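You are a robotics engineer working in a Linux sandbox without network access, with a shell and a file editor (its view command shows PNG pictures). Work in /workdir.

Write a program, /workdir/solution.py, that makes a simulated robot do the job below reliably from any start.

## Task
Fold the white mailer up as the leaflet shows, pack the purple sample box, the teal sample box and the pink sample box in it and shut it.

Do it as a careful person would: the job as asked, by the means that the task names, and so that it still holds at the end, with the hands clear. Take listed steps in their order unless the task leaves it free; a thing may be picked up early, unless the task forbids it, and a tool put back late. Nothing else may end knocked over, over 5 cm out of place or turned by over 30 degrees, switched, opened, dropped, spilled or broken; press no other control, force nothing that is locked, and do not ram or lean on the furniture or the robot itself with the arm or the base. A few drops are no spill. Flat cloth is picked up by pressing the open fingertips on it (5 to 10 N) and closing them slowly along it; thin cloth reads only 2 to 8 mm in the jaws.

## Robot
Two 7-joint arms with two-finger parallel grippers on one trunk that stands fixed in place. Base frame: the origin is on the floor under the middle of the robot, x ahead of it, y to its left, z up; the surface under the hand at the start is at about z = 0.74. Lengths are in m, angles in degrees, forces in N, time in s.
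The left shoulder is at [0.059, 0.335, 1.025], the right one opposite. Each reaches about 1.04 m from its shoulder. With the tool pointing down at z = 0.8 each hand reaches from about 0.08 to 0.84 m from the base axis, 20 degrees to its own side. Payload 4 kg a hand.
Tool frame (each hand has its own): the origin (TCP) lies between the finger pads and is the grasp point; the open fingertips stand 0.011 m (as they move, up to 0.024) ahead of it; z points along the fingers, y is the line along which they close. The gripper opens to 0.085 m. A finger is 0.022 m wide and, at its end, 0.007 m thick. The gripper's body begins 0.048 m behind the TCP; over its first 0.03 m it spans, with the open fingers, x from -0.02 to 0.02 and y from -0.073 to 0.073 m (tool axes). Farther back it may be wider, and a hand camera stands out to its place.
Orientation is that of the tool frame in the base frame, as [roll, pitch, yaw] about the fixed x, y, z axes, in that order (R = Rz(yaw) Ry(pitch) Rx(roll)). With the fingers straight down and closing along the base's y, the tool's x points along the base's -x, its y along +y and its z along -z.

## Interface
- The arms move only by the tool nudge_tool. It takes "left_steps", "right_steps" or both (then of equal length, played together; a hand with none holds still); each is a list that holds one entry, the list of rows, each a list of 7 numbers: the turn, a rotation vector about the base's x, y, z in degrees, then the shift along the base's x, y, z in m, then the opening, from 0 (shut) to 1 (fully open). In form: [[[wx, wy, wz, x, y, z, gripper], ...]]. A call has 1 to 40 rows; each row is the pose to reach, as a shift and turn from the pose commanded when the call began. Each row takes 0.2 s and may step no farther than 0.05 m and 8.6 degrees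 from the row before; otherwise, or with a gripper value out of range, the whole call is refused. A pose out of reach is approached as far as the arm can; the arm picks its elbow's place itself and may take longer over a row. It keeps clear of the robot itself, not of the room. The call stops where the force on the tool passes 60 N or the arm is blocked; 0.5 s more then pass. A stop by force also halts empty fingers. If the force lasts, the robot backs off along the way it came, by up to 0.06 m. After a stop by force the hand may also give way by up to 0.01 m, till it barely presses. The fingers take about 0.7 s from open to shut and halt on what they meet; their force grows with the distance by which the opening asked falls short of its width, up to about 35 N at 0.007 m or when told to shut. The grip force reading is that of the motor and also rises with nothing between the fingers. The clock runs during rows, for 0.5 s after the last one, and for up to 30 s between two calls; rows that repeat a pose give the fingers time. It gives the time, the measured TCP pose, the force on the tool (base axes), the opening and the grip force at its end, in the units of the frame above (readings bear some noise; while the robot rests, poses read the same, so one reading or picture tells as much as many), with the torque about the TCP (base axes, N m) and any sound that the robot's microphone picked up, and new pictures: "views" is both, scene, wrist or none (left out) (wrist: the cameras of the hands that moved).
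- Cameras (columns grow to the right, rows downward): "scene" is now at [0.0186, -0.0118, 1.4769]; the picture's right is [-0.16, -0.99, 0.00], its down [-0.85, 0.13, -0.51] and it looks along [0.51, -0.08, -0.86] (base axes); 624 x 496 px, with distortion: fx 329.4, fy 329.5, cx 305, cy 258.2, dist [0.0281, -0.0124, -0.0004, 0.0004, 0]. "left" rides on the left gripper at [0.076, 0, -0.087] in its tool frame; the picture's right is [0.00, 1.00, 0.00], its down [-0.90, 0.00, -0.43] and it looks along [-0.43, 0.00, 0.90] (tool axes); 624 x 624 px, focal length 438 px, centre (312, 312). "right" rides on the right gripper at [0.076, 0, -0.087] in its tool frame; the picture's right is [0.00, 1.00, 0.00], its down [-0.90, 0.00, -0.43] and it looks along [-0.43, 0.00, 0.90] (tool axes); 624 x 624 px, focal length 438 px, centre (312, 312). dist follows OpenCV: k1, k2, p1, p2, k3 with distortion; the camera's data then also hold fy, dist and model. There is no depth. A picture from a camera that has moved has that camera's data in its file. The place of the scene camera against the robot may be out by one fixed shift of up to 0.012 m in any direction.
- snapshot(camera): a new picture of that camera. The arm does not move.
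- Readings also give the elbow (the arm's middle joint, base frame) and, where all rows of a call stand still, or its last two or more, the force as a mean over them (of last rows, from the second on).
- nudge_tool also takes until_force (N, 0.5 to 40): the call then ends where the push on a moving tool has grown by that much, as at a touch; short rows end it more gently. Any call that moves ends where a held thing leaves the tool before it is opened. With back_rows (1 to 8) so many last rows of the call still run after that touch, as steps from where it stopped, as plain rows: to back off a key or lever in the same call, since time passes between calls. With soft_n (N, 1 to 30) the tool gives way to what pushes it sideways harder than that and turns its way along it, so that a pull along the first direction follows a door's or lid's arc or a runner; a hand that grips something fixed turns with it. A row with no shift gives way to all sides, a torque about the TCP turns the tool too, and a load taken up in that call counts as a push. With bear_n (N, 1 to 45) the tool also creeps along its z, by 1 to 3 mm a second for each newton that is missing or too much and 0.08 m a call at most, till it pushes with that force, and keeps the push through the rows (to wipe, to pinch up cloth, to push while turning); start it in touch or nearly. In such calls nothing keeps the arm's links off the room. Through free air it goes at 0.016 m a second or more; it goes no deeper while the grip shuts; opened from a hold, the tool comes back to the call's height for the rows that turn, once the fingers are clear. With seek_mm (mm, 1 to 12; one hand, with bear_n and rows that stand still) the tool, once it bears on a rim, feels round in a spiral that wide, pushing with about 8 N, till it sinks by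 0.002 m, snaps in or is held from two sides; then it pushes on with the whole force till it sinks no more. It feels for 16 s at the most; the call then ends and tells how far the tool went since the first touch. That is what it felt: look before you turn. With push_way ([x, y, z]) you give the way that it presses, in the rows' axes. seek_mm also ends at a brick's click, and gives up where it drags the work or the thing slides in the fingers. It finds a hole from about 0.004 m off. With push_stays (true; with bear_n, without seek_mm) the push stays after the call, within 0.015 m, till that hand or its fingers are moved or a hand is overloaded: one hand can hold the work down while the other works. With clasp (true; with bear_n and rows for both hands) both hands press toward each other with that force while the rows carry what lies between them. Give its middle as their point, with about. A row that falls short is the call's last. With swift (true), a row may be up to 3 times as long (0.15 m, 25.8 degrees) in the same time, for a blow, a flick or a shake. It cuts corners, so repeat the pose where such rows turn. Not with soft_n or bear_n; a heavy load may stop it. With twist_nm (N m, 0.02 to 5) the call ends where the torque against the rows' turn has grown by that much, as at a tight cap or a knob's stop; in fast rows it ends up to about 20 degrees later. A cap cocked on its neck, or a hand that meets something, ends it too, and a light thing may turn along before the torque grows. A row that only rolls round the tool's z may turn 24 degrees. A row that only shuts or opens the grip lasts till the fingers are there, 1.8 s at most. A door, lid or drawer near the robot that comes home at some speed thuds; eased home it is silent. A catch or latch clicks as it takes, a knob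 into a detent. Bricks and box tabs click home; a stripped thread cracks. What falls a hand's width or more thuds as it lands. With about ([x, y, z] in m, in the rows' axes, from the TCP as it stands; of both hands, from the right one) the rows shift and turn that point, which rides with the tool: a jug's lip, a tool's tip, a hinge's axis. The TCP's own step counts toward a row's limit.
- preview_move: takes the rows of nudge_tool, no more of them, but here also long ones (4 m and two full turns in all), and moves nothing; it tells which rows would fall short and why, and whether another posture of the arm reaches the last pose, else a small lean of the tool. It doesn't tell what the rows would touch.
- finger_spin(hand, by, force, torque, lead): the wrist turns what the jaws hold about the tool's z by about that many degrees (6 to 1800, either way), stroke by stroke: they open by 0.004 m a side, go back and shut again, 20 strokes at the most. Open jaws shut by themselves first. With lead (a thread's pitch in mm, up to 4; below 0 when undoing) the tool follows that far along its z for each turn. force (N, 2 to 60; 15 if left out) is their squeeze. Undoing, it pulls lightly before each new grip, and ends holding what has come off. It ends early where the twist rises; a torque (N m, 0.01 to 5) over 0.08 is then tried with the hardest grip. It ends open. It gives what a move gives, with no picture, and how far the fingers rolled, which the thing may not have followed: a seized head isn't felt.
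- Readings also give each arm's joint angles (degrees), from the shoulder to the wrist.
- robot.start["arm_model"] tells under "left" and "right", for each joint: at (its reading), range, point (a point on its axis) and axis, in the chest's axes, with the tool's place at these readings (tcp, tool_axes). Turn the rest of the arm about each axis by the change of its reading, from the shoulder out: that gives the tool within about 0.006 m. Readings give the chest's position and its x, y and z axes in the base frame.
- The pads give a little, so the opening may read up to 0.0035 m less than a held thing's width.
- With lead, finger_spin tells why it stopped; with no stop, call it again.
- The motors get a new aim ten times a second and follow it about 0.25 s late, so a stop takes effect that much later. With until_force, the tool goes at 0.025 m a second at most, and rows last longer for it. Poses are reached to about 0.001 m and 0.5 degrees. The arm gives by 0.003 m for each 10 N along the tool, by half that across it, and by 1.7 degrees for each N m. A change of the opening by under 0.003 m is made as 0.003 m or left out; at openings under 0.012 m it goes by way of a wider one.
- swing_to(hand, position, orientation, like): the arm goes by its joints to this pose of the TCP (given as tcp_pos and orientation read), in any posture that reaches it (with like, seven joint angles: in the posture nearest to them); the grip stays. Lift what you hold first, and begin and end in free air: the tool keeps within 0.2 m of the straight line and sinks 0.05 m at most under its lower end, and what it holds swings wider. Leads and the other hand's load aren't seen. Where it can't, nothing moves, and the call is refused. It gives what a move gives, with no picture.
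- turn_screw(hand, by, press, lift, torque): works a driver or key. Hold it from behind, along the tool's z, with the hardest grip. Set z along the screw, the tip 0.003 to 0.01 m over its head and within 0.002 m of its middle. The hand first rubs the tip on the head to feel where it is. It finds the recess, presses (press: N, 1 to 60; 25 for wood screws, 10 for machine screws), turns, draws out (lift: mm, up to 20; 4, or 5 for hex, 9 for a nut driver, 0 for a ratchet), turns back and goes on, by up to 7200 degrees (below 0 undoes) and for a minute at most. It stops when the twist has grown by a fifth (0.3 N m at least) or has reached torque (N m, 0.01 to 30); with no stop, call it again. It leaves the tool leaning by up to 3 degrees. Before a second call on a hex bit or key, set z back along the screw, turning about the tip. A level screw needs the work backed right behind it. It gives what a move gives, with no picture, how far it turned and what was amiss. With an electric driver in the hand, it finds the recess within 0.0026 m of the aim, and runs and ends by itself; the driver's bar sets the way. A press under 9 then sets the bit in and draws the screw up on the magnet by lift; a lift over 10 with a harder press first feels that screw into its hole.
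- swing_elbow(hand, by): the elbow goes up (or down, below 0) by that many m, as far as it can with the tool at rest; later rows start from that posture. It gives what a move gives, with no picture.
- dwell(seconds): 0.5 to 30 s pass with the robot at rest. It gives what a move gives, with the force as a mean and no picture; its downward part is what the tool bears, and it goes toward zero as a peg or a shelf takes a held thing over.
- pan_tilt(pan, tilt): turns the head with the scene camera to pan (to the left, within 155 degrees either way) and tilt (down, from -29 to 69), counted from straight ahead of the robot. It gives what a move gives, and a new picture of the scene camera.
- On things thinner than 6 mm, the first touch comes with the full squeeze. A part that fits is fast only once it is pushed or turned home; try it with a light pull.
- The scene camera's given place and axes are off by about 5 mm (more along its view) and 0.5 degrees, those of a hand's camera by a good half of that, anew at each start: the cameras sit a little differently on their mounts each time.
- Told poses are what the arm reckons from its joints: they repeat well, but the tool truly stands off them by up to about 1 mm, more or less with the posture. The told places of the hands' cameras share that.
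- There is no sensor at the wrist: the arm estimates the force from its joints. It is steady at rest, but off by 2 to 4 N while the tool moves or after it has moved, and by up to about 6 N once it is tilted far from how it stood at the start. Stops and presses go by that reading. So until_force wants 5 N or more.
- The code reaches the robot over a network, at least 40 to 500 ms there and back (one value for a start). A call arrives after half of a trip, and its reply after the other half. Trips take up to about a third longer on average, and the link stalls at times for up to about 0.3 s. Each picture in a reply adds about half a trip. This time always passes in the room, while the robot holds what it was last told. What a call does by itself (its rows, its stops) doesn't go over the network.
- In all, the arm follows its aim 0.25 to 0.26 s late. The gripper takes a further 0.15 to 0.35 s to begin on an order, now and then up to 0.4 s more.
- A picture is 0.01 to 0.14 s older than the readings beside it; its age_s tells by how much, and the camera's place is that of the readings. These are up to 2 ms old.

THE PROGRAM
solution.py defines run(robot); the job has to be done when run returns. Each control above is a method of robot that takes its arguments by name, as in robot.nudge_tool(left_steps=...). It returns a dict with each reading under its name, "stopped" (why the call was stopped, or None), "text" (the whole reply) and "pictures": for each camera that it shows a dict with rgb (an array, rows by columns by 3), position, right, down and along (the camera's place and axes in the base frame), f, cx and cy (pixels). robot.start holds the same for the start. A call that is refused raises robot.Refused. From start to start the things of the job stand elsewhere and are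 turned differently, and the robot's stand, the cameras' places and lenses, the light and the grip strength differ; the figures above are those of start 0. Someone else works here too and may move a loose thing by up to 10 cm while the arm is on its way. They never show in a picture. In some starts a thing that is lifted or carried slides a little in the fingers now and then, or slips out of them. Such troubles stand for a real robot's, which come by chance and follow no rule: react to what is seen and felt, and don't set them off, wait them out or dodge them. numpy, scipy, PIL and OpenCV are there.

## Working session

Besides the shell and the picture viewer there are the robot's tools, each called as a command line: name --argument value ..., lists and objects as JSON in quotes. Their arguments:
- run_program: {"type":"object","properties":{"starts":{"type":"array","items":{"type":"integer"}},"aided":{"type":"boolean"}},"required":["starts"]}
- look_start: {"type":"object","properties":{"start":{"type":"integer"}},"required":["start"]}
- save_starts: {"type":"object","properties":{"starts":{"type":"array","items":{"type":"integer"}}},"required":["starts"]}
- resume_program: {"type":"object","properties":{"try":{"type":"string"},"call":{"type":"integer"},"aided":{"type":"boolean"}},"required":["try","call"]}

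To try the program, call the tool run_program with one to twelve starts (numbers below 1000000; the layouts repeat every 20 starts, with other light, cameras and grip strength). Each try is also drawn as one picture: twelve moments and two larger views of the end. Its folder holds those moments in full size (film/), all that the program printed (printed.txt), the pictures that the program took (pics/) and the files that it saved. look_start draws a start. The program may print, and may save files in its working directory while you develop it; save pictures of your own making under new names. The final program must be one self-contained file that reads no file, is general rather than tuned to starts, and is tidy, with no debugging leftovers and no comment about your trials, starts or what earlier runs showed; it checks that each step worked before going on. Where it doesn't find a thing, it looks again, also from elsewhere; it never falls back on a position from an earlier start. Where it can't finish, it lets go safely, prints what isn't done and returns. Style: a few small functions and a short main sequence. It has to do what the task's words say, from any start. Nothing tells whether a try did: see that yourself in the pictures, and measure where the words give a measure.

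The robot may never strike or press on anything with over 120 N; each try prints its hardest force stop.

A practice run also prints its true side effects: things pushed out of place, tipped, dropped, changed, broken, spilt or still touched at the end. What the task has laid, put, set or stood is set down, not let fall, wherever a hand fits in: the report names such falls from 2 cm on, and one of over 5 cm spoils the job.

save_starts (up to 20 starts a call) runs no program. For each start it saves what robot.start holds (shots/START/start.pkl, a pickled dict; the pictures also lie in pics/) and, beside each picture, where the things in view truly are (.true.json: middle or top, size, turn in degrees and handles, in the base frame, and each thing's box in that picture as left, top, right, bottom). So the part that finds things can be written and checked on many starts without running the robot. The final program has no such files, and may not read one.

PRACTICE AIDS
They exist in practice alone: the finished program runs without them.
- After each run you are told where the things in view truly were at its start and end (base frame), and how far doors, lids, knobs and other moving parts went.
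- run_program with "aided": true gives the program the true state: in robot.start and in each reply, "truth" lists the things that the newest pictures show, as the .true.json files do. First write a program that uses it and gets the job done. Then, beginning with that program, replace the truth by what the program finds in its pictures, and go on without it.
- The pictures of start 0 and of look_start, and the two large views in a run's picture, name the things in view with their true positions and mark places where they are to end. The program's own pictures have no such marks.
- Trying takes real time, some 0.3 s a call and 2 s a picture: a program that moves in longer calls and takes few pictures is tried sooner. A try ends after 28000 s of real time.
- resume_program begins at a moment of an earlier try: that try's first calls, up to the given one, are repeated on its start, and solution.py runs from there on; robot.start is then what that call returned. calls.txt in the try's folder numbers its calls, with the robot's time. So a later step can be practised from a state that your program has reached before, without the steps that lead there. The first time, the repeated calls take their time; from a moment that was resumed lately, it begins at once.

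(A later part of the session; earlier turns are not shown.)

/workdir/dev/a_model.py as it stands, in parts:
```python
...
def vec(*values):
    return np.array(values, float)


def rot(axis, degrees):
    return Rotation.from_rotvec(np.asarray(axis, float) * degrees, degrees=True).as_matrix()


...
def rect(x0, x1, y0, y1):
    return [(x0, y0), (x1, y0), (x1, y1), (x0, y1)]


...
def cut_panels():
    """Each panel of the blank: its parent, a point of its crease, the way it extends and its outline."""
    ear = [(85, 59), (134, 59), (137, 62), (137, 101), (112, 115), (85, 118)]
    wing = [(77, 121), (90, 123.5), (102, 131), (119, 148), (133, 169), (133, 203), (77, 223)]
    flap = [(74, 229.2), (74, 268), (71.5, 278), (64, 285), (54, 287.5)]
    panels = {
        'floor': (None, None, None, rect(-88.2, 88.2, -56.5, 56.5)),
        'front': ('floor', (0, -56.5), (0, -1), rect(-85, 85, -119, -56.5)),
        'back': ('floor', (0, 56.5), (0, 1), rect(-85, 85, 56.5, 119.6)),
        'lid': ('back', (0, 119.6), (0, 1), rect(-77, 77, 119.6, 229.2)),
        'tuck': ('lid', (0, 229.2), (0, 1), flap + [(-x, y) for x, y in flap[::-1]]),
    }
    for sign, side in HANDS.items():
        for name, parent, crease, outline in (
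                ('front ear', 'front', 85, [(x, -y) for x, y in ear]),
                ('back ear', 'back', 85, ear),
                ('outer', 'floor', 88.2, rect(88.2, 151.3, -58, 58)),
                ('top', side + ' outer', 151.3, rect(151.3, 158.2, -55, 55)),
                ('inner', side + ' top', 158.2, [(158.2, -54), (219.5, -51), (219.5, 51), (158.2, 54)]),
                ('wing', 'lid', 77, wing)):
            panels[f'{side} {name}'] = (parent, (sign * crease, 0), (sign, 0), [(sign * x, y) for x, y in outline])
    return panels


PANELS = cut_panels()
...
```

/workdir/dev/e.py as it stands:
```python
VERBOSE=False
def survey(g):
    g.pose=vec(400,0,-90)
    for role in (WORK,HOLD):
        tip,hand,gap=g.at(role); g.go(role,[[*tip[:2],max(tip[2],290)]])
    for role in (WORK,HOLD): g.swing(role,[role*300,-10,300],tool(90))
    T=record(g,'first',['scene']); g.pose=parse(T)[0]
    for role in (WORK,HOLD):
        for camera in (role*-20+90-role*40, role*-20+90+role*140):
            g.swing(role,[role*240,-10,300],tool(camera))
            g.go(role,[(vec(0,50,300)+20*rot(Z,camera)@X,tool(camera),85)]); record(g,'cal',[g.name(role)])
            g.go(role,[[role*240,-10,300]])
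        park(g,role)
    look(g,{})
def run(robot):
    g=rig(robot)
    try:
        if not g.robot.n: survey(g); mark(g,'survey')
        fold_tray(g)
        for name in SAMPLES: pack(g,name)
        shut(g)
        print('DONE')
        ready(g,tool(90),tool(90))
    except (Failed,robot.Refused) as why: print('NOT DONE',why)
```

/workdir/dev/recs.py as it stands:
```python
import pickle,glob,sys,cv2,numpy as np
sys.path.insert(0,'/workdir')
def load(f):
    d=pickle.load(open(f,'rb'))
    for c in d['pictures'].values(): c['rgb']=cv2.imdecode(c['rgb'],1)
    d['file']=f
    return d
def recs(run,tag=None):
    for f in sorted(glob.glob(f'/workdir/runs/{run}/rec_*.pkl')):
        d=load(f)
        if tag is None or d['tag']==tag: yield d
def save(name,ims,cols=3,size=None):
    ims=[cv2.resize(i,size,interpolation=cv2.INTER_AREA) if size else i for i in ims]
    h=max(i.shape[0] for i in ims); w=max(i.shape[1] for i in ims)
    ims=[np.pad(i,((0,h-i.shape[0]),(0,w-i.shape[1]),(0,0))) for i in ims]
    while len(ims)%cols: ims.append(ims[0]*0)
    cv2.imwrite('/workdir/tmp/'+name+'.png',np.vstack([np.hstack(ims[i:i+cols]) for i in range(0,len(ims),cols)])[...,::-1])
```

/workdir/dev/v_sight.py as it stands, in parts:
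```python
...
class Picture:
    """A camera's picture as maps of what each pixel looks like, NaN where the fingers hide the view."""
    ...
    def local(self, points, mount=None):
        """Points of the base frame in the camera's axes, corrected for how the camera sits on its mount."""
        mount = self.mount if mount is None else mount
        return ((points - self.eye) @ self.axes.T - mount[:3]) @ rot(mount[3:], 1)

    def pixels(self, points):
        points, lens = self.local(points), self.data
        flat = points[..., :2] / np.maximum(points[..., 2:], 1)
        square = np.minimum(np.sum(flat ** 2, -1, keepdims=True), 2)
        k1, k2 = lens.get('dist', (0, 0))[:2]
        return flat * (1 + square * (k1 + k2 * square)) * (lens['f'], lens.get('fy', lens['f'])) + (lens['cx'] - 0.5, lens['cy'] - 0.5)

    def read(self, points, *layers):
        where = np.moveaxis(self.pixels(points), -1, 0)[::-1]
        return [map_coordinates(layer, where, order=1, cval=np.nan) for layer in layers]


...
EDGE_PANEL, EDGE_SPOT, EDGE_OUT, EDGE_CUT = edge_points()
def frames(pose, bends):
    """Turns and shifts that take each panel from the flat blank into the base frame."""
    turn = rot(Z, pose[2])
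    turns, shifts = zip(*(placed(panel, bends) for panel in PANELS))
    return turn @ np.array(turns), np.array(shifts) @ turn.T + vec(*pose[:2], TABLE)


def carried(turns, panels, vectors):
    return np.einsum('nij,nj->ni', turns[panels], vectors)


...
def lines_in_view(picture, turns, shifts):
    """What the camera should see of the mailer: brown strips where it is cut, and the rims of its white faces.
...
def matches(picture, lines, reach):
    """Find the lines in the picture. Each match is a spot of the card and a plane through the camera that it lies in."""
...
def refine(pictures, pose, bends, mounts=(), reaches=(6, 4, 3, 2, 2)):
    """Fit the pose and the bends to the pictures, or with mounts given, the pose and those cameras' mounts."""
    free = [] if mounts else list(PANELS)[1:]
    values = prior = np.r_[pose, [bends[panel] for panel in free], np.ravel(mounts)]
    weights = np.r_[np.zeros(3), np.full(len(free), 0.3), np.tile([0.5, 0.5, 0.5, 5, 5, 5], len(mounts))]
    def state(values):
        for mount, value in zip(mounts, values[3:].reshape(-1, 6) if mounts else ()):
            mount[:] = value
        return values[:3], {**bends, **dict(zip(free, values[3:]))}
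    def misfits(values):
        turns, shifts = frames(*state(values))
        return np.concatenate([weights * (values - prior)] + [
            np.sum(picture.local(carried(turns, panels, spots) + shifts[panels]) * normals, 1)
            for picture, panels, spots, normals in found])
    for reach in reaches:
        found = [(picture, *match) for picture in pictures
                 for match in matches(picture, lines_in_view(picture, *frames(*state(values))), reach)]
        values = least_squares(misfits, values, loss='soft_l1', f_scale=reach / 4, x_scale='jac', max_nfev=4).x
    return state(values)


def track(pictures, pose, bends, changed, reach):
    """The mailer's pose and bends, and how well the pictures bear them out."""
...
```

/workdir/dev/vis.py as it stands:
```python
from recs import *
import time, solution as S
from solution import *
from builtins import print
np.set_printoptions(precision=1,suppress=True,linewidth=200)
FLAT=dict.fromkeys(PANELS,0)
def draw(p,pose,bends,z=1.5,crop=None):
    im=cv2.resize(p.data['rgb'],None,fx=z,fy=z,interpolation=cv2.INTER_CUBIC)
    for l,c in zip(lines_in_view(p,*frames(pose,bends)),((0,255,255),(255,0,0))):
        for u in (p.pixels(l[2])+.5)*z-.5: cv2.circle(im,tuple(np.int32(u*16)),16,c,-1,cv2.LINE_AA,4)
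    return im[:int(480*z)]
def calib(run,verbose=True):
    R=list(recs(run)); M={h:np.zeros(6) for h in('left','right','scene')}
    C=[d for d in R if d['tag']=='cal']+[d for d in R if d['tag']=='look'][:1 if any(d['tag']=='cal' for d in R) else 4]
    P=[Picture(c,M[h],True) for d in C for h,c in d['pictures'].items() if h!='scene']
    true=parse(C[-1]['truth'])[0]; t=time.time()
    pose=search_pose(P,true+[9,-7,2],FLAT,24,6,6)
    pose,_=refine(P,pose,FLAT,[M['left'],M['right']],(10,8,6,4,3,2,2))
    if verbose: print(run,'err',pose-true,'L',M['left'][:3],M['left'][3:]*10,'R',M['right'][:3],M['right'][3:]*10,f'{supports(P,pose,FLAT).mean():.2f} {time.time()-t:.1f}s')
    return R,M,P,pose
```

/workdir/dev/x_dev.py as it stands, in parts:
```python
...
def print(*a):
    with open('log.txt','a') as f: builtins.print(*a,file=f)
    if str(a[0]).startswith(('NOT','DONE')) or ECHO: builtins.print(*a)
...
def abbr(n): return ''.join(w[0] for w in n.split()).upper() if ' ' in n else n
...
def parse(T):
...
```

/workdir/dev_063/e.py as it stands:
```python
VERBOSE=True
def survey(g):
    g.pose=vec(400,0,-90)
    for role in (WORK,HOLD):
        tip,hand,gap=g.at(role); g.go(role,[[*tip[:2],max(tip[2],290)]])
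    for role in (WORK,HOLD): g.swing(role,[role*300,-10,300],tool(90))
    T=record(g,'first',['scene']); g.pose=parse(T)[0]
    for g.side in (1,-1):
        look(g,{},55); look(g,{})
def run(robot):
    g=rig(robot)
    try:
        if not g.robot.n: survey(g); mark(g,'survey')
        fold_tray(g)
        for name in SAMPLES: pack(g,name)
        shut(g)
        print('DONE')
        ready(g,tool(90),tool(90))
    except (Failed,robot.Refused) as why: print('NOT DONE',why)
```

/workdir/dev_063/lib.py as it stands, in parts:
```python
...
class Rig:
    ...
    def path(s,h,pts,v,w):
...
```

View /workdir/tmp/a.png

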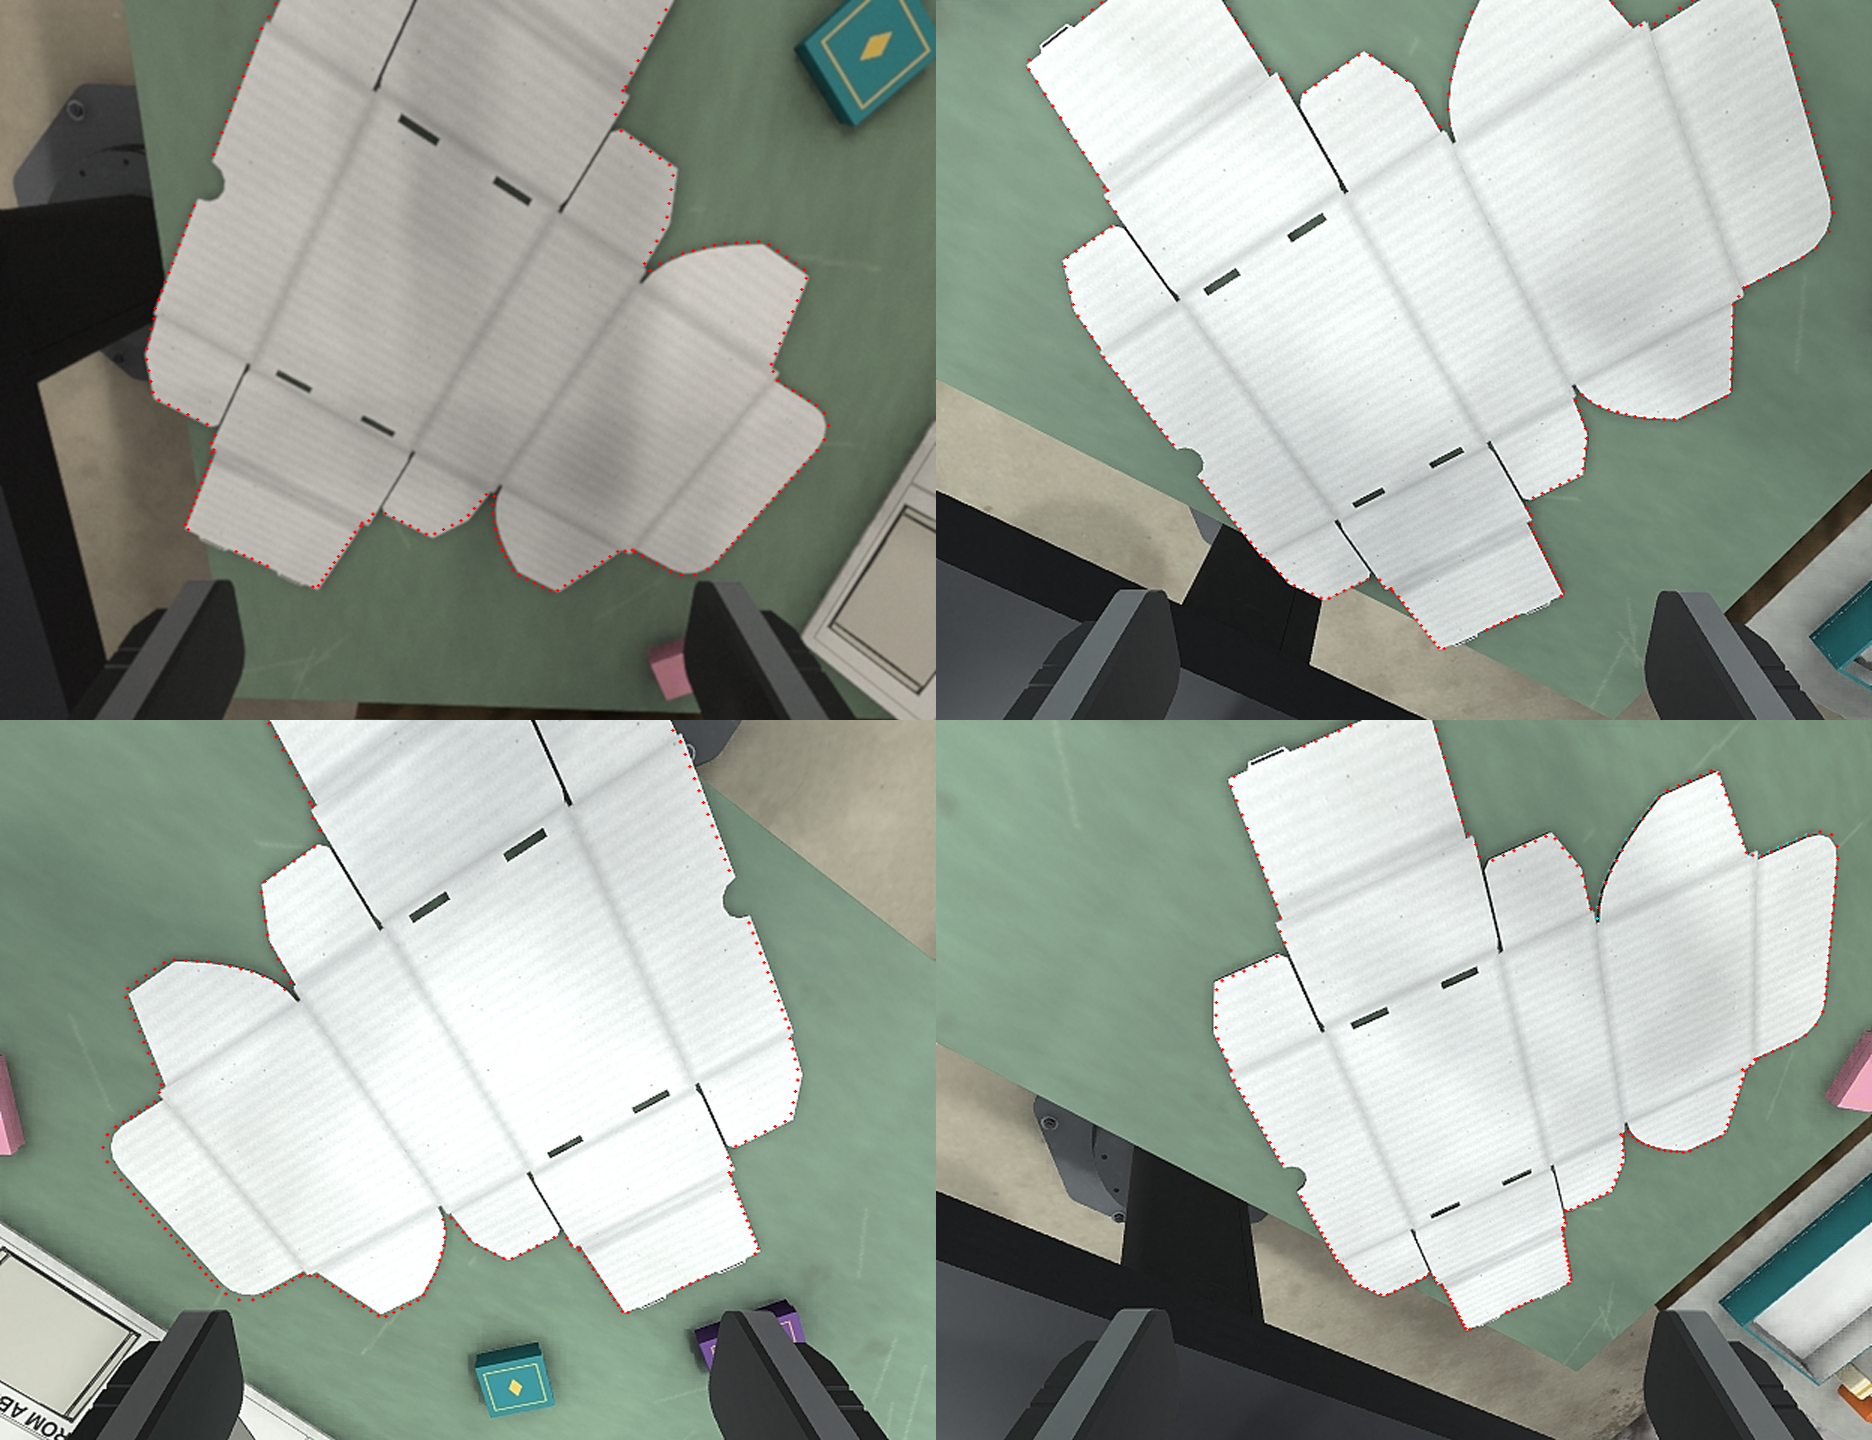

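```bash
cd /workdir; dev/py <<'EOF'
from vis import *
import collections
acc=collections.defaultdict(list)
for run in('065_start21','065_start33','065_start39'):
    R=list(recs(run)); C=[d for d in R if d['tag']=='cal']+[d for d in R if d['tag']=='look'][:1]
    true=parse(C[-1]['truth'])[0]
    for d in C:
      for h,c in d['pictures'].items():
        if h=='scene': continue
        p=Picture(c,np.zeros(6),True); T,s=frames(true,FLAT)
        for reach in(8,6,4,3,2,2):
            F=list(matches(p,lines_in_view(p,T,s),reach))[1]
            f=lambda m:np.sum(p.local(carried(T,F[0],F[1])+s[F[0]],m)*F[2],1)
            p.mount[:]=least_squares(f,p.mount.copy(),loss='soft_l1',f_scale=.5).x
        r=f(p.mount); print(run[-2:],h[0],p.mount[:3],p.mount[3:]*10,f'rms {r.std():.2f}',len(r),'age',c['age_s'])
        for k,q,n,e in zip(*F,r):
            i=np.argmin(np.linalg.norm(EDGE_SPOT[:,:2]-q[:2],axis=1)); o=(T[k]@EDGE_OUT[i])@p.axes.T@n
            acc[(list(PANELS)[k].replace('left ','').replace('right ',''),round(abs(q[0])),round(abs(q[1])))].append(-e/o)
last=None
for k in sorted(acc):
    if len(acc[k])>5:
        if k[0]!=last: print('\n',k[0],end=': '); last=k[0]
        print(f'{k[1]},{k[2]}:{np.median(acc[k]):+.1f}',end=' ')
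EOF
```

```text
21 r [4.9 1.2 2.8] [ 4.  -7.4 -2.1] rms 0.49 206 age 0.033
21 r [-5.8 -6.2  2.5] [-5.1  2.6  1.5] rms 0.61 186 age 0.037
21 l [-3.5 -0.3  3.9] [6.9 7.6 1.5] rms 0.50 211 age 0.018
21 l [ 3.2 -9.4  2.4] [-0.6 -4.  -2.5] rms 0.61 186 age 0.029
21 l [-1.6 -4.6  5.4] [2.8 5.  1. ] rms 0.67 237 age 0.02
21 r [ 3.1 -2.3  3.7] [ 0.2 -5.1 -1.8] rms 0.68 235 age 0.038
33 r [ 6.7  1.  -4. ] [ 2.2 -6.9 -6.2] rms 0.50 209 age 0.034
33 r [-4.7 -5.3 -4.2] [-3.9  6.9 -0.7] rms 0.61 188 age 0.025
33 l [-4.8  0.1  3.6] [3.8 3.  1.4] rms 0.51 204 age 0.028
33 l [ 1.1 -6.7  3. ] [-7.8 -7.4 -2.4] rms 0.64 186 age 0.029
33 l [-3.  -3.7  4.6] [-0.3  1.   1.7] rms 0.71 234 age 0.029
33 r [ 4.1 -3.1 -3.1] [-2.1 -3.9 -5.3] rms 0.68 237 age 0.023
39 r [ 2.7  4.4 -0.2] [ 3.  -5.  -3.8] rms 0.51 207 age 0.038
39 r [-7.8 -3.7 -0.9] [-5.9  4.5 -0.4] rms 0.62 188 age 0.026
39 l [-5.7 -1.8 -4.6] [3.2 7.2 0.8] rms 0.52 217 age 0.043
39 l [ 2.1 -8.6 -4.6] [-7.2 -2.9 -2.7] rms 0.63 188 age 0.038
39 l [-3.8 -5.2 -3.1] [-0.6  3.8  1. ] rms 0.69 238 age 0.034
39 r [ 0.8 -0.3  0.6] [-1.6 -2.3 -3. ] rms 0.69 234 age 0.043

 back: 86,116:-0.1 
 back ear: 88,118:-0.2 95,117:-0.1 102,116:+0.1 109,115:+0.4 115,113:+0.7 121,110:+0.7 128,106:+0.6 134,103:+0.6 136,60:-1.3 137,65:+0.5 137,72:+0.6 137,78:+0.6 137,85:+0.6 137,91:+0.6 137,98:+0.6 
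 front: 15,119:+0.1 21,119:+0.2 27,119:+0.2 33,119:+0.2 39,119:+0.2 46,119:+0.2 52,119:+0.1 58,119:+0.2 64,119:+0.1 70,119:+0.1 76,119:+0.1 82,119:+0.0 
 front ear: 88,118:-0.7 95,117:-0.4 102,116:-0.1 109,115:+0.2 115,113:+0.1 121,110:+0.1 128,106:+0.2 134,103:+0.1 136,60:-1.7 137,65:-0.2 137,72:-0.1 137,78:-0.1 137,85:-0.2 137,91:-0.2 137,98:-0.3 
 inner: 161,54:-0.1 167,54:-0.1 174,53:-0.1 180,53:-0.1 186,53:-0.1 192,52:-0.0 198,52:+0.0 204,52:-0.0 210,51:-0.0 216,51:-0.1 220,0:-0.2 220,6:-0.3 220,12:-0.3 220,48:-0.5 
 lid: 74,230:+0.4 74,231:-0.1 77,226:+1.3 78,220:+2.6 
 outer: 142,58:+0.1 148,58:+0.1 152,55:+0.2 153,55:-0.6 
 top: 155,55:-1.3 
 tuck: 3,288:-0.2 9,288:-0.2 15,288:-0.2 21,288:-0.2 27,288:-0.2 33,288:-0.2 39,288:-0.3 45,288:-0.3 51,288:-0.5 59,286:-1.0 68,282:-1.5 73,273:-1.2 74,232:-1.0 74,239:-1.0 74,245:-1.0 74,252:-0.9 74,258:-1.0 74,265:-0.8 
 wing: 80,222:+0.6 86,220:+0.6 87,123:-0.6 93,125:-0.7 93,217:+0.8 99,129:-0.6 99,215:+0.9 104,133:-0.3 105,213:+0.9 108,137:-0.2 111,211:+0.8 113,142:-0.2 117,146:-0.7 117,209:+0.8 121,151:-0.9 124,156:-0.6 124,206:+0.9 128,161:-0.7 130,204:+0.7 131,166:-1.0 133,172:-1.4 133,179:-1.3 133,186:-1.3 133,193:-1.3 133,200:-1.2 
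```

```bash
cd /workdir; cat > dev/outline.py <<'EOF'
from vis import *
import collections
data=[]
for run in('065_start21','065_start33','065_start39','063_start0','063_start2','063_start5','063_start11'):
    R=list(recs(run)); C=[d for d in R if d['tag']=='cal']+[d for d in R if d['tag']=='look'][:1 if run<'065' and 0 or run>'064' else 4]
    true=parse(C[-1]['truth'])[0]; T,s=frames(true,FLAT)
    for H in('left','right'):
      V=[]
      for d in C:
        if H not in d['pictures']: continue
        p=Picture(d['pictures'][H],np.zeros(6),True)
        for reach in(8,6,4,3,2,2):
            F=list(matches(p,lines_in_view(p,T,s),reach))[1]
            f=lambda m:np.sum(p.local(carried(T,F[0],F[1])+s[F[0]],m)*F[2],1)
            p.mount[:]=least_squares(f,p.mount.copy(),loss='soft_l1',f_scale=.5).x
        I=[np.argmin(np.linalg.norm(EDGE_SPOT[:,:2]-q[:2],axis=1)+(EDGE_PANEL!=k)*9) for k,q in zip(F[0],F[1])]
        keys=[(list(PANELS)[k].replace('left ','').replace('right ','').replace('front ear','ear').replace('back ear','ear'),round(abs(EDGE_SPOT[i,0]),1),round(abs(EDGE_SPOT[i,1]),1)) for k,i in zip(F[0],I)]
        V.append((p,carried(T,F[0],F[1])+s[F[0]],carried(T,F[0],EDGE_OUT[I]),F[2],keys))
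      data.append((run,H,V))
K=sorted({k for _,_,V in data for v in V for k in v[4]}); ix={k:i for i,k in enumerate(K)}
n=len(K); A=[];b=[]
for j,(run,H,V) in enumerate(data):
    for p,P,O,N,keys in V:
        f=lambda m:np.sum(p.local(P,m)*N,1); r=f(np.zeros(6))
        J=np.zeros((len(r),n+6*len(data)))
        for k in range(6): J[:,n+6*j+k]=(f(np.eye(6)[k]*.01)-r)/.01
        J[np.arange(len(r)),[ix[k] for k in keys]]=np.sum((O@p.axes.T)*N,1); A.append(J); b.append(-r)
A=np.vstack(A+[np.diag(np.r_[np.full(n,.05),np.tile([.5,.5,.5,4,4,4],len(data))])]); b=np.concatenate(b+[np.zeros(n+6*len(data))]); w=np.ones(len(b))
for _ in range(4):
    x=np.linalg.lstsq(A*w[:,None],b*w,rcond=None)[0]; e=A@x-b; w=1/(1+(e/.7)**2)**.25; w[-A.shape[1]:]=1
print('rms',np.median(abs(e))*1.48)
for j,(run,H,V) in enumerate(data): m=x[n+6*j:n+6*j+6]; print(run,H,m[:3],m[3:]*10)
last=None
for k in K:
    if (A[:,ix[k]]!=0).sum()>10:
        if k[0]!=last: print('\n',k[0],end=': '); last=k[0]
        print(f'{k[1]:.0f},{k[2]:.0f}:{x[ix[k]]:+.1f}',end=' ')
EOF
cd dev; python3 outline.py
```

```text
rms 0.509485113548607
065_start21 left [ 1.3 -3.   2.5] [ 4.2  1.  -0.3]
065_start21 right [-1.1 -1.3  1.3] [ 0.6 -0.7  1.2]
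065_start33 left [-0.2 -0.9  2. ] [ 1.8 -2.7 -1.3]
065_start33 right [ 1.1 -1.6 -5.5] [-0.8 -0.1 -3.5]
065_start39 left [ 0.6 -2.7 -5.6] [ 1.2 -0.8 -2.3]
065_start39 right [-3.8  1.2 -1.7] [-0.7  2.3 -0.1]
063_start0 left [0.5 1.4 6.9] [-0.8  3.1 -0.2]
063_start0 right [ 0.  -1.5 -2.1] [ 0.7  2.9 -1. ]
063_start2 left [-2.4  3.9 -0.7] [ 2.1  0.8 -1. ]
063_start2 right [-0.7  3.2  3.7] [ 1.3 -3.5  1.4]
063_start5 left [-0.8  1.8 -0.8] [-1.2 -3.1  1.6]
063_start5 right [-0.7 -3.  -3.6] [0.1 4.7 2.3]
063_start11 left [ 0.3 -2.9  0.9] [-0.1 -1.8  0.4]
063_start11 right [1.  1.4 3.9] [ 1.3  1.2 -1.8]

 ear: 88,118:+0.3 95,117:+0.5 102,116:+0.8 109,115:+1.1 115,113:+1.4 121,110:+1.3 128,106:+1.3 134,103:+1.3 136,60:-1.2 137,65:+0.8 137,72:+0.9 137,78:+0.9 137,85:+0.9 137,91:+0.9 137,98:+0.9 
 front: 15,119:+0.9 21,119:+0.9 27,119:+0.9 33,119:+0.9 40,119:+0.9 46,119:+0.9 52,119:+0.9 58,119:+1.0 64,119:+0.9 70,119:+0.9 76,119:+0.9 82,119:+0.8 
 inner: 161,54:+0.1 167,54:+0.2 174,53:+0.2 180,53:+0.2 186,53:+0.2 192,52:+0.2 198,52:+0.2 204,52:+0.2 210,51:+0.2 216,51:+0.1 220,0:+0.5 220,6:+0.5 220,12:+0.5 220,48:+0.4 
 lid: 74,229:+0.2 77,226:+1.2 
 outer: 142,58:+0.4 148,58:+0.4 151,55:+0.2 
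 top: 155,55:-1.0 
 tuck: 3,288:-0.5 9,288:-0.5 15,288:-0.5 21,288:-0.5 27,288:-0.5 33,288:-0.5 39,288:-0.5 45,288:-0.5 51,288:-0.7 59,286:-1.3 68,282:-2.3 73,273:-1.9 74,232:-1.1 74,239:-1.2 74,245:-1.1 74,252:-1.1 74,258:-1.2 74,265:-1.3 
 wing: 80,222:+0.8 86,220:+0.8 87,123:-1.4 93,217:+0.8 93,125:-1.3 99,215:+0.8 99,129:-1.1 104,133:-0.8 105,213:+0.9 108,137:-0.6 111,211:+0.9 113,142:-0.7 117,146:-1.2 117,209:+0.8 121,151:-1.3 124,206:+0.8 124,156:-1.0 128,161:-1.1 130,204:+0.7 131,166:-1.4 133,172:-1.6 133,179:-1.6 133,186:-1.6 133,193:-1.6 133,200:-1.6 
```

```bash
cd /workdir; python3 - <<'EOF'
s=open('dev/a_model.py').read()
import re
s=re.sub(r"    ear = .*","    ear = [(85, 59), (133, 59), (137.7, 63), (137.7, 102.2), (112, 116.2), (85, 118.2)]",s)
s=re.sub(r"    wing = .*","    wing = [(77, 122.3), (90, 124.8), (102, 132), (118, 148.6), (131.3, 169.3), (131.3, 204.3), (77, 223.8)]",s)
s=re.sub(r"    flap = .*","    flap = [(72.8, 229.2), (72.8, 267), (69.3, 277.5), (62.5, 284), (52, 286.9)]",s)
s=s.replace("rect(-85, 85, -119, -56.5)","rect(-85, 85, -119.7, -56.5)").replace("(219.5, -51), (219.5, 51)","(219.8, -51), (219.8, 51)").replace("151.3, -58, 58)","151.3, -58.2, 58.2)").replace("158.2, -55, 55)","158.2, -54, 54)")
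open('dev/a_model.py','w').write(s)
EOF
dev/mk dev/e.py; cd dev; python3 outline.py | tail -9; cd ..; dev/py <<'EOF'
from vis import *
for run in('065_start21','065_start33','065_start39'):
    R=list(recs(run)); C=[d for d in R if d['tag']=='cal']+[d for d in R if d['tag']=='look'][:1]
    true=parse(C[-1]['truth'])[0]
    for d in C:
      for h,c in d['pictures'].items():
        if h=='scene': continue
        p=Picture(c,np.zeros(6),True); T,s=frames(true,FLAT)
        for reach in(8,6,4,3,2,2):
            F=list(matches(p,lines_in_view(p,T,s),reach))[1]
            f=lambda m:np.sum(p.local(carried(T,F[0],F[1])+s[F[0]],m)*F[2],1)
            p.mount[:]=least_squares(f,p.mount.copy(),loss='soft_l1',f_scale=.5).x
        r=f(p.mount); print(run[-2:],h[0],p.mount[:3],p.mount[3:]*10,f'rms {np.median(abs(r))*1.48:.2f}',len(r))
print({k:v for k,v in c.items() if k!='rgb'})
EOF
```

```text
 ear: 88,118:-0.0 95,117:-0.1 102,117:-0.1 109,116:-0.0 115,114:+0.3 122,111:+0.2 128,107:+0.1 134,104:-0.0 135,61:-0.8 138,66:+0.1 138,73:+0.2 138,79:+0.2 138,86:+0.2 138,92:+0.2 138,99:+0.2 
 front: 15,120:+0.2 21,120:+0.2 27,120:+0.2 33,120:+0.2 40,120:+0.2 46,120:+0.2 52,120:+0.2 58,120:+0.3 64,120:+0.2 70,120:+0.2 76,120:+0.2 82,120:+0.1 
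 inner: 161,54:+0.1 167,54:+0.2 174,53:+0.2 180,53:+0.2 186,53:+0.2 192,52:+0.2 198,52:+0.2 204,52:+0.1 211,51:+0.2 217,51:+0.1 220,0:+0.2 220,6:+0.2 220,12:+0.2 220,48:+0.1 
 lid: 74,229:+1.1 77,123:-0.4 77,226:+1.2 
 outer: 142,58:+0.2 148,58:+0.2 151,55:+1.2 
 top: 155,54:+0.1 
 tuck: 0,287:+0.1 6,287:+0.1 12,287:+0.1 18,287:+0.1 24,287:+0.1 31,287:+0.1 37,287:+0.1 43,287:+0.1 49,287:+0.0 57,285:+0.1 66,281:-0.3 71,272:+0.1 73,232:+0.1 73,239:+0.1 73,245:+0.1 73,251:+0.1 73,258:+0.1 73,264:-0.0 
 wing: 80,223:+0.1 86,221:+0.0 87,124:-0.1 92,218:+0.1 93,127:-0.2 98,216:+0.1 99,130:-0.2 104,214:+0.2 105,135:+0.1 110,140:+0.3 110,212:+0.2 115,146:+0.0 116,210:+0.1 120,151:-0.1 122,208:+0.1 123,156:+0.3 126,162:+0.3 128,205:+0.2 130,167:+0.2 131,173:+0.2 131,180:+0.2 131,187:+0.2 131,194:+0.2 131,201:+0.1 21 r [-0.5 -1.1  1.6] [ 1.1 -0.8  0.5] rms 0.15 208
21 r [-2.2 -1.2  2.1] [ 0.9 -1.7  0.1] rms 0.10 186
21 l [ 2.1 -2.5  2.8] [ 4.2  0.9 -1.1] rms 0.13 214
21 l [-0.3 -4.3  2. ] [ 5.6  0.2 -1.2] rms 0.11 187
21 l [ 1.9 -2.7  3.3] [ 4.2  0.9 -1.4] rms 0.13 238
21 r [-0.5 -0.5  1.6] [ 1.7 -1.   0.7] rms 0.13 236
33 r [ 1.3 -1.2 -5.1] [-0.6 -0.4 -3.5] rms 0.16 212
33 r [-1.3 -0.2 -4.7] [ 2.2  2.9 -2. ] rms 0.11 188
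33 l [ 0.5 -2.3  2.3] [ 0.7 -3.4 -1.2] rms 0.10 209
33 l [-2.4 -1.4  2.6] [-1.4 -3.3 -1.2] rms 0.07 187
33 l [ 0.7 -2.   2.4] [ 1.  -3.2 -0.8] rms 0.10 236
33 r [ 0.5 -1.  -5.2] [-0.4  0.2 -2.9] rms 0.15 238
39 r [-2.7  2.  -1.3] [ 0.   1.5 -1.2] rms 0.14 209
39 r [-4.1  1.4 -1.4] [ 0.3  0.1 -1.7] rms 0.10 188
39 l [ 0.2 -3.9 -5.6] [ 0.6  0.2 -1.9] rms 0.13 219
39 l [-1.2 -3.4 -5. ] [-0.9  1.1 -1.4] rms 0.10 188
39 l [-0.2 -3.3 -5.2] [ 0.9 -0.2 -1.5] rms 0.13 238
39 r [-3.1  1.6 -1.6] [-0.   2.  -0.4] rms 0.12 235
{'position': array([ 0.4, -0.2,  1.1]), 'right': array([-0.9, -0.3, -0.3]), 'down': array([-0.4,  0.7,  0.6]), 'along': array([ 0. ,  0.6, -0.8]), 'f': 438.4, 'cx': 312.0, 'cy': 312.0, 'age_s': 0.043}
```

```bash
cd /workdir; python3 - <<'EOF'
s=open('dev/v_sight.py').read()
s=s.replace("np.tile([0.5, 0.5, 0.5, 5, 5, 5], len(mounts))","np.tile([1.5, 1.5, 1.5, 25, 25, 25], len(mounts))")
s=s.replace('''        return np.concatenate([weights * (values - prior)] + [
            np.sum(picture.local(carried(turns, panels, spots) + shifts[panels]) * normals, 1)
            for picture, panels, spots, normals in found])
''','''        off = np.concatenate([np.sum(picture.local(carried(turns, panels, spots) + shifts[panels]) * normals, 1)
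                              for picture, panels, spots, normals in found])
        return np.r_[weights * (values - prior), np.arcsinh(off / (reach / 3)) * reach / 3]
''').replace("loss='soft_l1', f_scale=reach / 4, x_scale='jac', max_nfev=4","max_nfev=4")
open('dev/v_sight.py','w').write(s)
EOF
dev/mk dev/e.py
cat >> dev/vis.py <<'EOF'
def truth_of(d):
    p,B=parse(d['truth']); return p,B
def follow(run,show=None,lo=0,hi=99,cams=('left','right')):
    R,M,P,pose=calib(run); bends=dict(FLAT); ims=[]
    L=[d for d in R if d['tag']=='look']
    if run<'065': L=L[3:]
    for i,d in enumerate(L):
        if i==0 or i>hi: continue
        P=[Picture(c,M[h],True) for h,c in d['pictures'].items() if h!='scene']; t=time.time()
        if i==lo: pose,bends=d['pose'],dict(d['bends'])
        if i<lo: continue
        pose,bends,q=track(P,pose,{**bends,**d['extra']},d['extra'],28)
        tp,B=truth_of(d)
        e=np.r_[rot(Z,-tp[2])[:2,:2]@(pose-tp)[:2],(pose-tp)[2]]
        print(f'{i:2d} q{q:.2f} {time.time()-t:.0f}s',e,' '.join(f"{abbr(n)}={v:.0f}{bends[n]-v:+.1f}" for n,v in B.items() if abs(bends[n]-v)>2.5 or n in d['extra'] and (abs(bends[n]-v)>1 or n in('front','back'))))
        if show and i in show: ims+=[draw(p,pose,bends) for p in P]
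    if ims: save('a',ims,2)
EOF
cat > /tmp/f.py <<'EOF'
import sys; sys.path.insert(0,'/workdir/dev')
from vis import *
for r in sys.argv[1:]: follow(r)
EOF
export OMP_NUM_THREADS=1 OPENBLAS_NUM_THREADS=1; python3 /tmp/f.py 065_start21 > /tmp/o1 2>&1 & python3 /tmp/f.py 065_start33 > /tmp/o2 2>&1; wait; cat /tmp/o1 /tmp/o2
```

```text
065_start21 err [-0.3  1.1  0. ] L [ 1.3 -5.1  1.9] [ 2.3  0.8 -0.8] R [-1.4 -1.2  1.8] [ 0.4 -0.5  0. ] 0.98 1.0s
 1 q0.92 2s [-1.3  0.1 -0.1] front=53-0.3
 2 q0.93 2s [-1.   0.2 -0.3] front=75-0.1
 3 q0.94 2s [-1.   0.3 -0.4] front=86-0.1
 4 q0.98 2s [-0.8 -0.   0. ] back=37-0.3
 5 q0.94 2s [-1.  -0.5  0. ] back=76-0.7
 6 q0.92 4s [-0.8  0.6 -0. ] front=80-0.3 back=57+0.1
 7 q0.90 5s [-0.5  0.7 -0.2] LFE=90-1.1 front=81-0.1 back=59+0.0
 8 q0.92 3s [-0.7  0.6 -0.2] back=76+0.5
 9 q0.89 3s [-1.1  0.7 -0.3] RI=28+1.1
10 q0.87 7s [-1.   1.4  0.1] RT=94-73.3 RFE=90-6.4 RO=90+3.8 RBE=90+6.5 front=88-0.8 back=88+0.9
11 q0.84 3s [-0.7  1.4  0.1] RT=94-70.0 RFE=90-6.6 RO=90+3.2
12 q0.80 6s [-1.   3.8  0. ] LT=93-79.1 RT=93-71.1 LFE=90-7.5 RFE=90-7.3 LO=90+4.7 RO=90+3.6 LI=86+35.8 front=89-3.1
13 q0.80 1s [-1.1  3.2  0. ] RT=93-72.4 LT=93-79.8 LFE=90-6.9 RO=90+3.5 LO=90+4.4 LI=86+35.8 RFE=90-6.8
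14 q0.80 1s [-0.8  3.7 -0.1] RT=93-74.2 LT=93-81.0 RFE=90-7.2 LFE=90-7.3 RO=90+3.7 LO=90+4.8 front=89-2.8
15 q0.80 1s [-0.8  3.6 -0.1] RT=93-75.6 LT=93-81.6 RFE=90-6.9 LFE=90-7.1 RO=90+3.9 LO=90+4.9 front=89-2.6
16 q0.79 2s [-1.   4.7 -0. ] LT=93-83.6 RT=93-79.6 lid=-1-3.0 LFE=90-7.6 RFE=90-7.4 LO=90+5.2 LI=87+35.5 RO=90+4.5 front=89-3.7
17 q0.79 2s [-0.9  4.9  0. ] RT=93-80.0 LT=93-86.1 lid=-1-2.7 RFE=90-6.9 LFE=90-7.5 RO=90+4.6 LO=90+5.1 front=89-3.4
18 q0.81 3s [-0.9  4.5  0.3] RT=93-80.8 LT=92-88.0 lid=7-3.4 RFE=90-7.2 LFE=90-7.6 RO=90+4.8 LO=90+5.5 front=89-3.4
19 q0.85 2s [-0.9  1.2 -0.1] RT=93-85.3 LT=92-87.5 lid=51-1.2 RFE=90-6.1 LFE=90-6.1 LO=90+4.6 RI=86-8.6 LI=87+34.0
20 q0.81 3s [-1.1  5.2 -0. ] RT=93-84.3 LT=92-87.5 tuck=102+2.8 lid=72-4.0 RO=90+5.2 LO=90+5.5 RI=86-5.9 LI=87+35.8 front=90-4.0 back=90+4.3 RFE=90-7.8 LFE=90-7.7
21 q0.86 3s [-1.   4.4 -0.1] RT=93-84.2 LT=92-89.5 RFE=90-7.3 LFE=90-7.2 RO=90+4.9 LO=90+5.6 RI=86-4.9 LI=87+35.1 lid=92-12.9 front=90-3.4 tuck=88+36.9 back=90+4.0
065_start33 err [-0.7 -0.2 -0.1] L [-1.5 -1.7  2.6] [ 0.5 -1.5  0.1] R [ 0.9 -0.9 -4.9] [ 0.1  0.1 -1.6] 0.97 1.0s
 1 q0.88 2s [ 0.7 -0.5 -0. ] front=53-0.5
 2 q0.93 2s [0.3 0.1 0.2] front=84-0.3
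 3 q0.98 2s [ 0.9 -0.7 -0.2] back=38-0.4
 4 q0.91 2s [ 0.7 -0.2 -0.2] back=76+0.2
 5 q0.89 4s [ 0.8 -0.8  0.1] LFE=91-1.1 front=80-0.1 back=59-0.6
 6 q0.89 4s [ 0.1 -0.4  0.3] front=80+0.1 back=58+0.1
 7 q0.89 3s [ 0.5 -0.3  0.3] back=77+0.3
 8 q0.85 3s [-0.  -0.7  0.2] RI=28+2.5 RT=1-3.4
 9 q0.79 7s [ 0.3 -0.6  0.2] RT=93-73.2 RFE=90-6.2 RO=90+3.3 RBE=90+12.5 front=88-0.3 back=89-0.1
10 q0.79 3s [0.4 0.4 0.4] LI=29-1.4 RT=93-71.0 RFE=90-6.3 RO=90+3.0
11 q0.77 6s [0.5 4.7 0.2] LT=93-64.8 RT=93-72.7 lid=1-3.4 LFE=90-7.4 RFE=90-7.2 LO=90+2.8 RO=90+3.8 LI=86+5.9 front=89-4.3
12 q0.79 1s [0.6 4.2 0.2] LT=93-66.8 RT=93-74.8 lid=1-2.7 LFE=90-7.3 RFE=90-6.9 LO=90+3.0 RO=90+3.7 LI=86+5.9 front=89-4.0
13 q0.79 1s [0.4 4.3 0.2] RT=93-76.6 LT=93-68.5 lid=1-2.6 RFE=90-6.9 LFE=90-7.4 RO=90+4.1 LO=90+3.2 front=89-4.0
14 q0.75 1s [0.4 4.7 0.2] LT=93-69.8 RT=93-78.3 lid=1-3.8 LFE=90-7.6 RFE=90-7.2 LO=90+3.4 RO=90+4.4 LI=86+5.9 front=89-4.4
15 q0.72 2s [0.4 5.8 0.3] LT=93-71.5 RT=93-79.4 lid=-1-5.6 LFE=90-7.7 RFE=90-7.6 LO=90+3.8 LI=86+5.8 RO=90+4.4 front=89-4.7
16 q0.73 2s [0.3 5.  0.3] RT=92-81.3 LT=93-73.5 lid=-1-5.2 RFE=90-7.1 LFE=90-7.4 RO=90+4.7 LO=90+3.8 front=89-4.2
17 q0.73 3s [0.6 5.4 0.4] LT=93-75.6 RT=92-82.3 lid=7-5.9 LFE=90-7.4 RFE=90-7.1 LO=90+4.1 LI=86+5.1 RO=90+4.9 front=89-4.4
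18 q0.85 2s [ 0.6 -0.9  0.3] RW=97+2.8 LT=93-86.2 RT=92-87.2 LFE=90-4.9 RFE=90-5.0 LI=86-8.3
19 q0.81 3s [0.3 3.7 0.2] LT=93-85.1 RT=92-85.2 RW=97+2.8 tuck=102+1.3 lid=71-4.0 LO=90+5.4 RO=90+5.0 LI=86-5.7 front=90-3.7 back=90+4.1 RFE=90-7.0 LFE=90-7.1
20 q0.84 3s [ 0.4  3.5 -0. ] LT=93-84.5 RT=92-85.2 LFE=90-6.9 RFE=90-7.0 RW=97+2.8 LO=90+5.1 RO=90+5.0 LI=86-2.6 lid=92-13.6 front=90-3.6 tuck=88+24.9 back=91+4.0 RI=88-2.8
```

```bash
cd /workdir; dev/py <<'EOF'
from vis import *
R,M,P,pose=calib('065_start33'); L=[d for d in R if d['tag']=='look']; ims=[]
for i in(11,20):
    d=L[i]; tp,B=truth_of(d); b={**d['bends'],**d['extra'],**B}; print(b)
    for h in('left','right'):
        p=Picture(d['pictures'][h],M[h],True); c=p.pixels(vec(*tp[:2],775))*4
        ims.append(draw(p,tp,b,4)[int(c[1])-420:int(c[1])+420,int(c[0])-450:int(c[0])+450])
save('a',ims,2)
EOF
```

```text
065_start33 err [-0.7 -0.2 -0.1] L [-1.5 -1.7  2.6] [ 0.5 -1.5  0.1] R [ 0.9 -0.9 -4.9] [ 0.1  0.1 -1.6] 0.97 1.2s
{'floor': 0, 'front': np.float64(89.47260446434309), 'back': 88, 'lid': 0.7, 'tuck': 0.9, 'right front ear': 89.5, 'right back ear': 89.5, 'right outer': 89.6, 'right top': 93.0, 'right inner': 86.3, 'right wing': 0.1, 'left front ear': 89.5, 'left back ear': 90, 'left outer': 89.6, 'left top': 93.2, 'left inner': 86.1, 'left wing': 0.3}
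{'floor': 0, 'front': 89.6, 'back': 90.7, 'lid': 91.5, 'tuck': 88.1, 'right front ear': 89.5, 'right back ear': 89.5, 'right outer': 89.6, 'right top': 91.7, 'right inner': 87.6, 'right wing': 96.6, 'left front ear': 89.5, 'left back ear': 90, 'left outer': 89.6, 'left top': 93.0, 'left inner': 86.4, 'left wing': 100.5}
```

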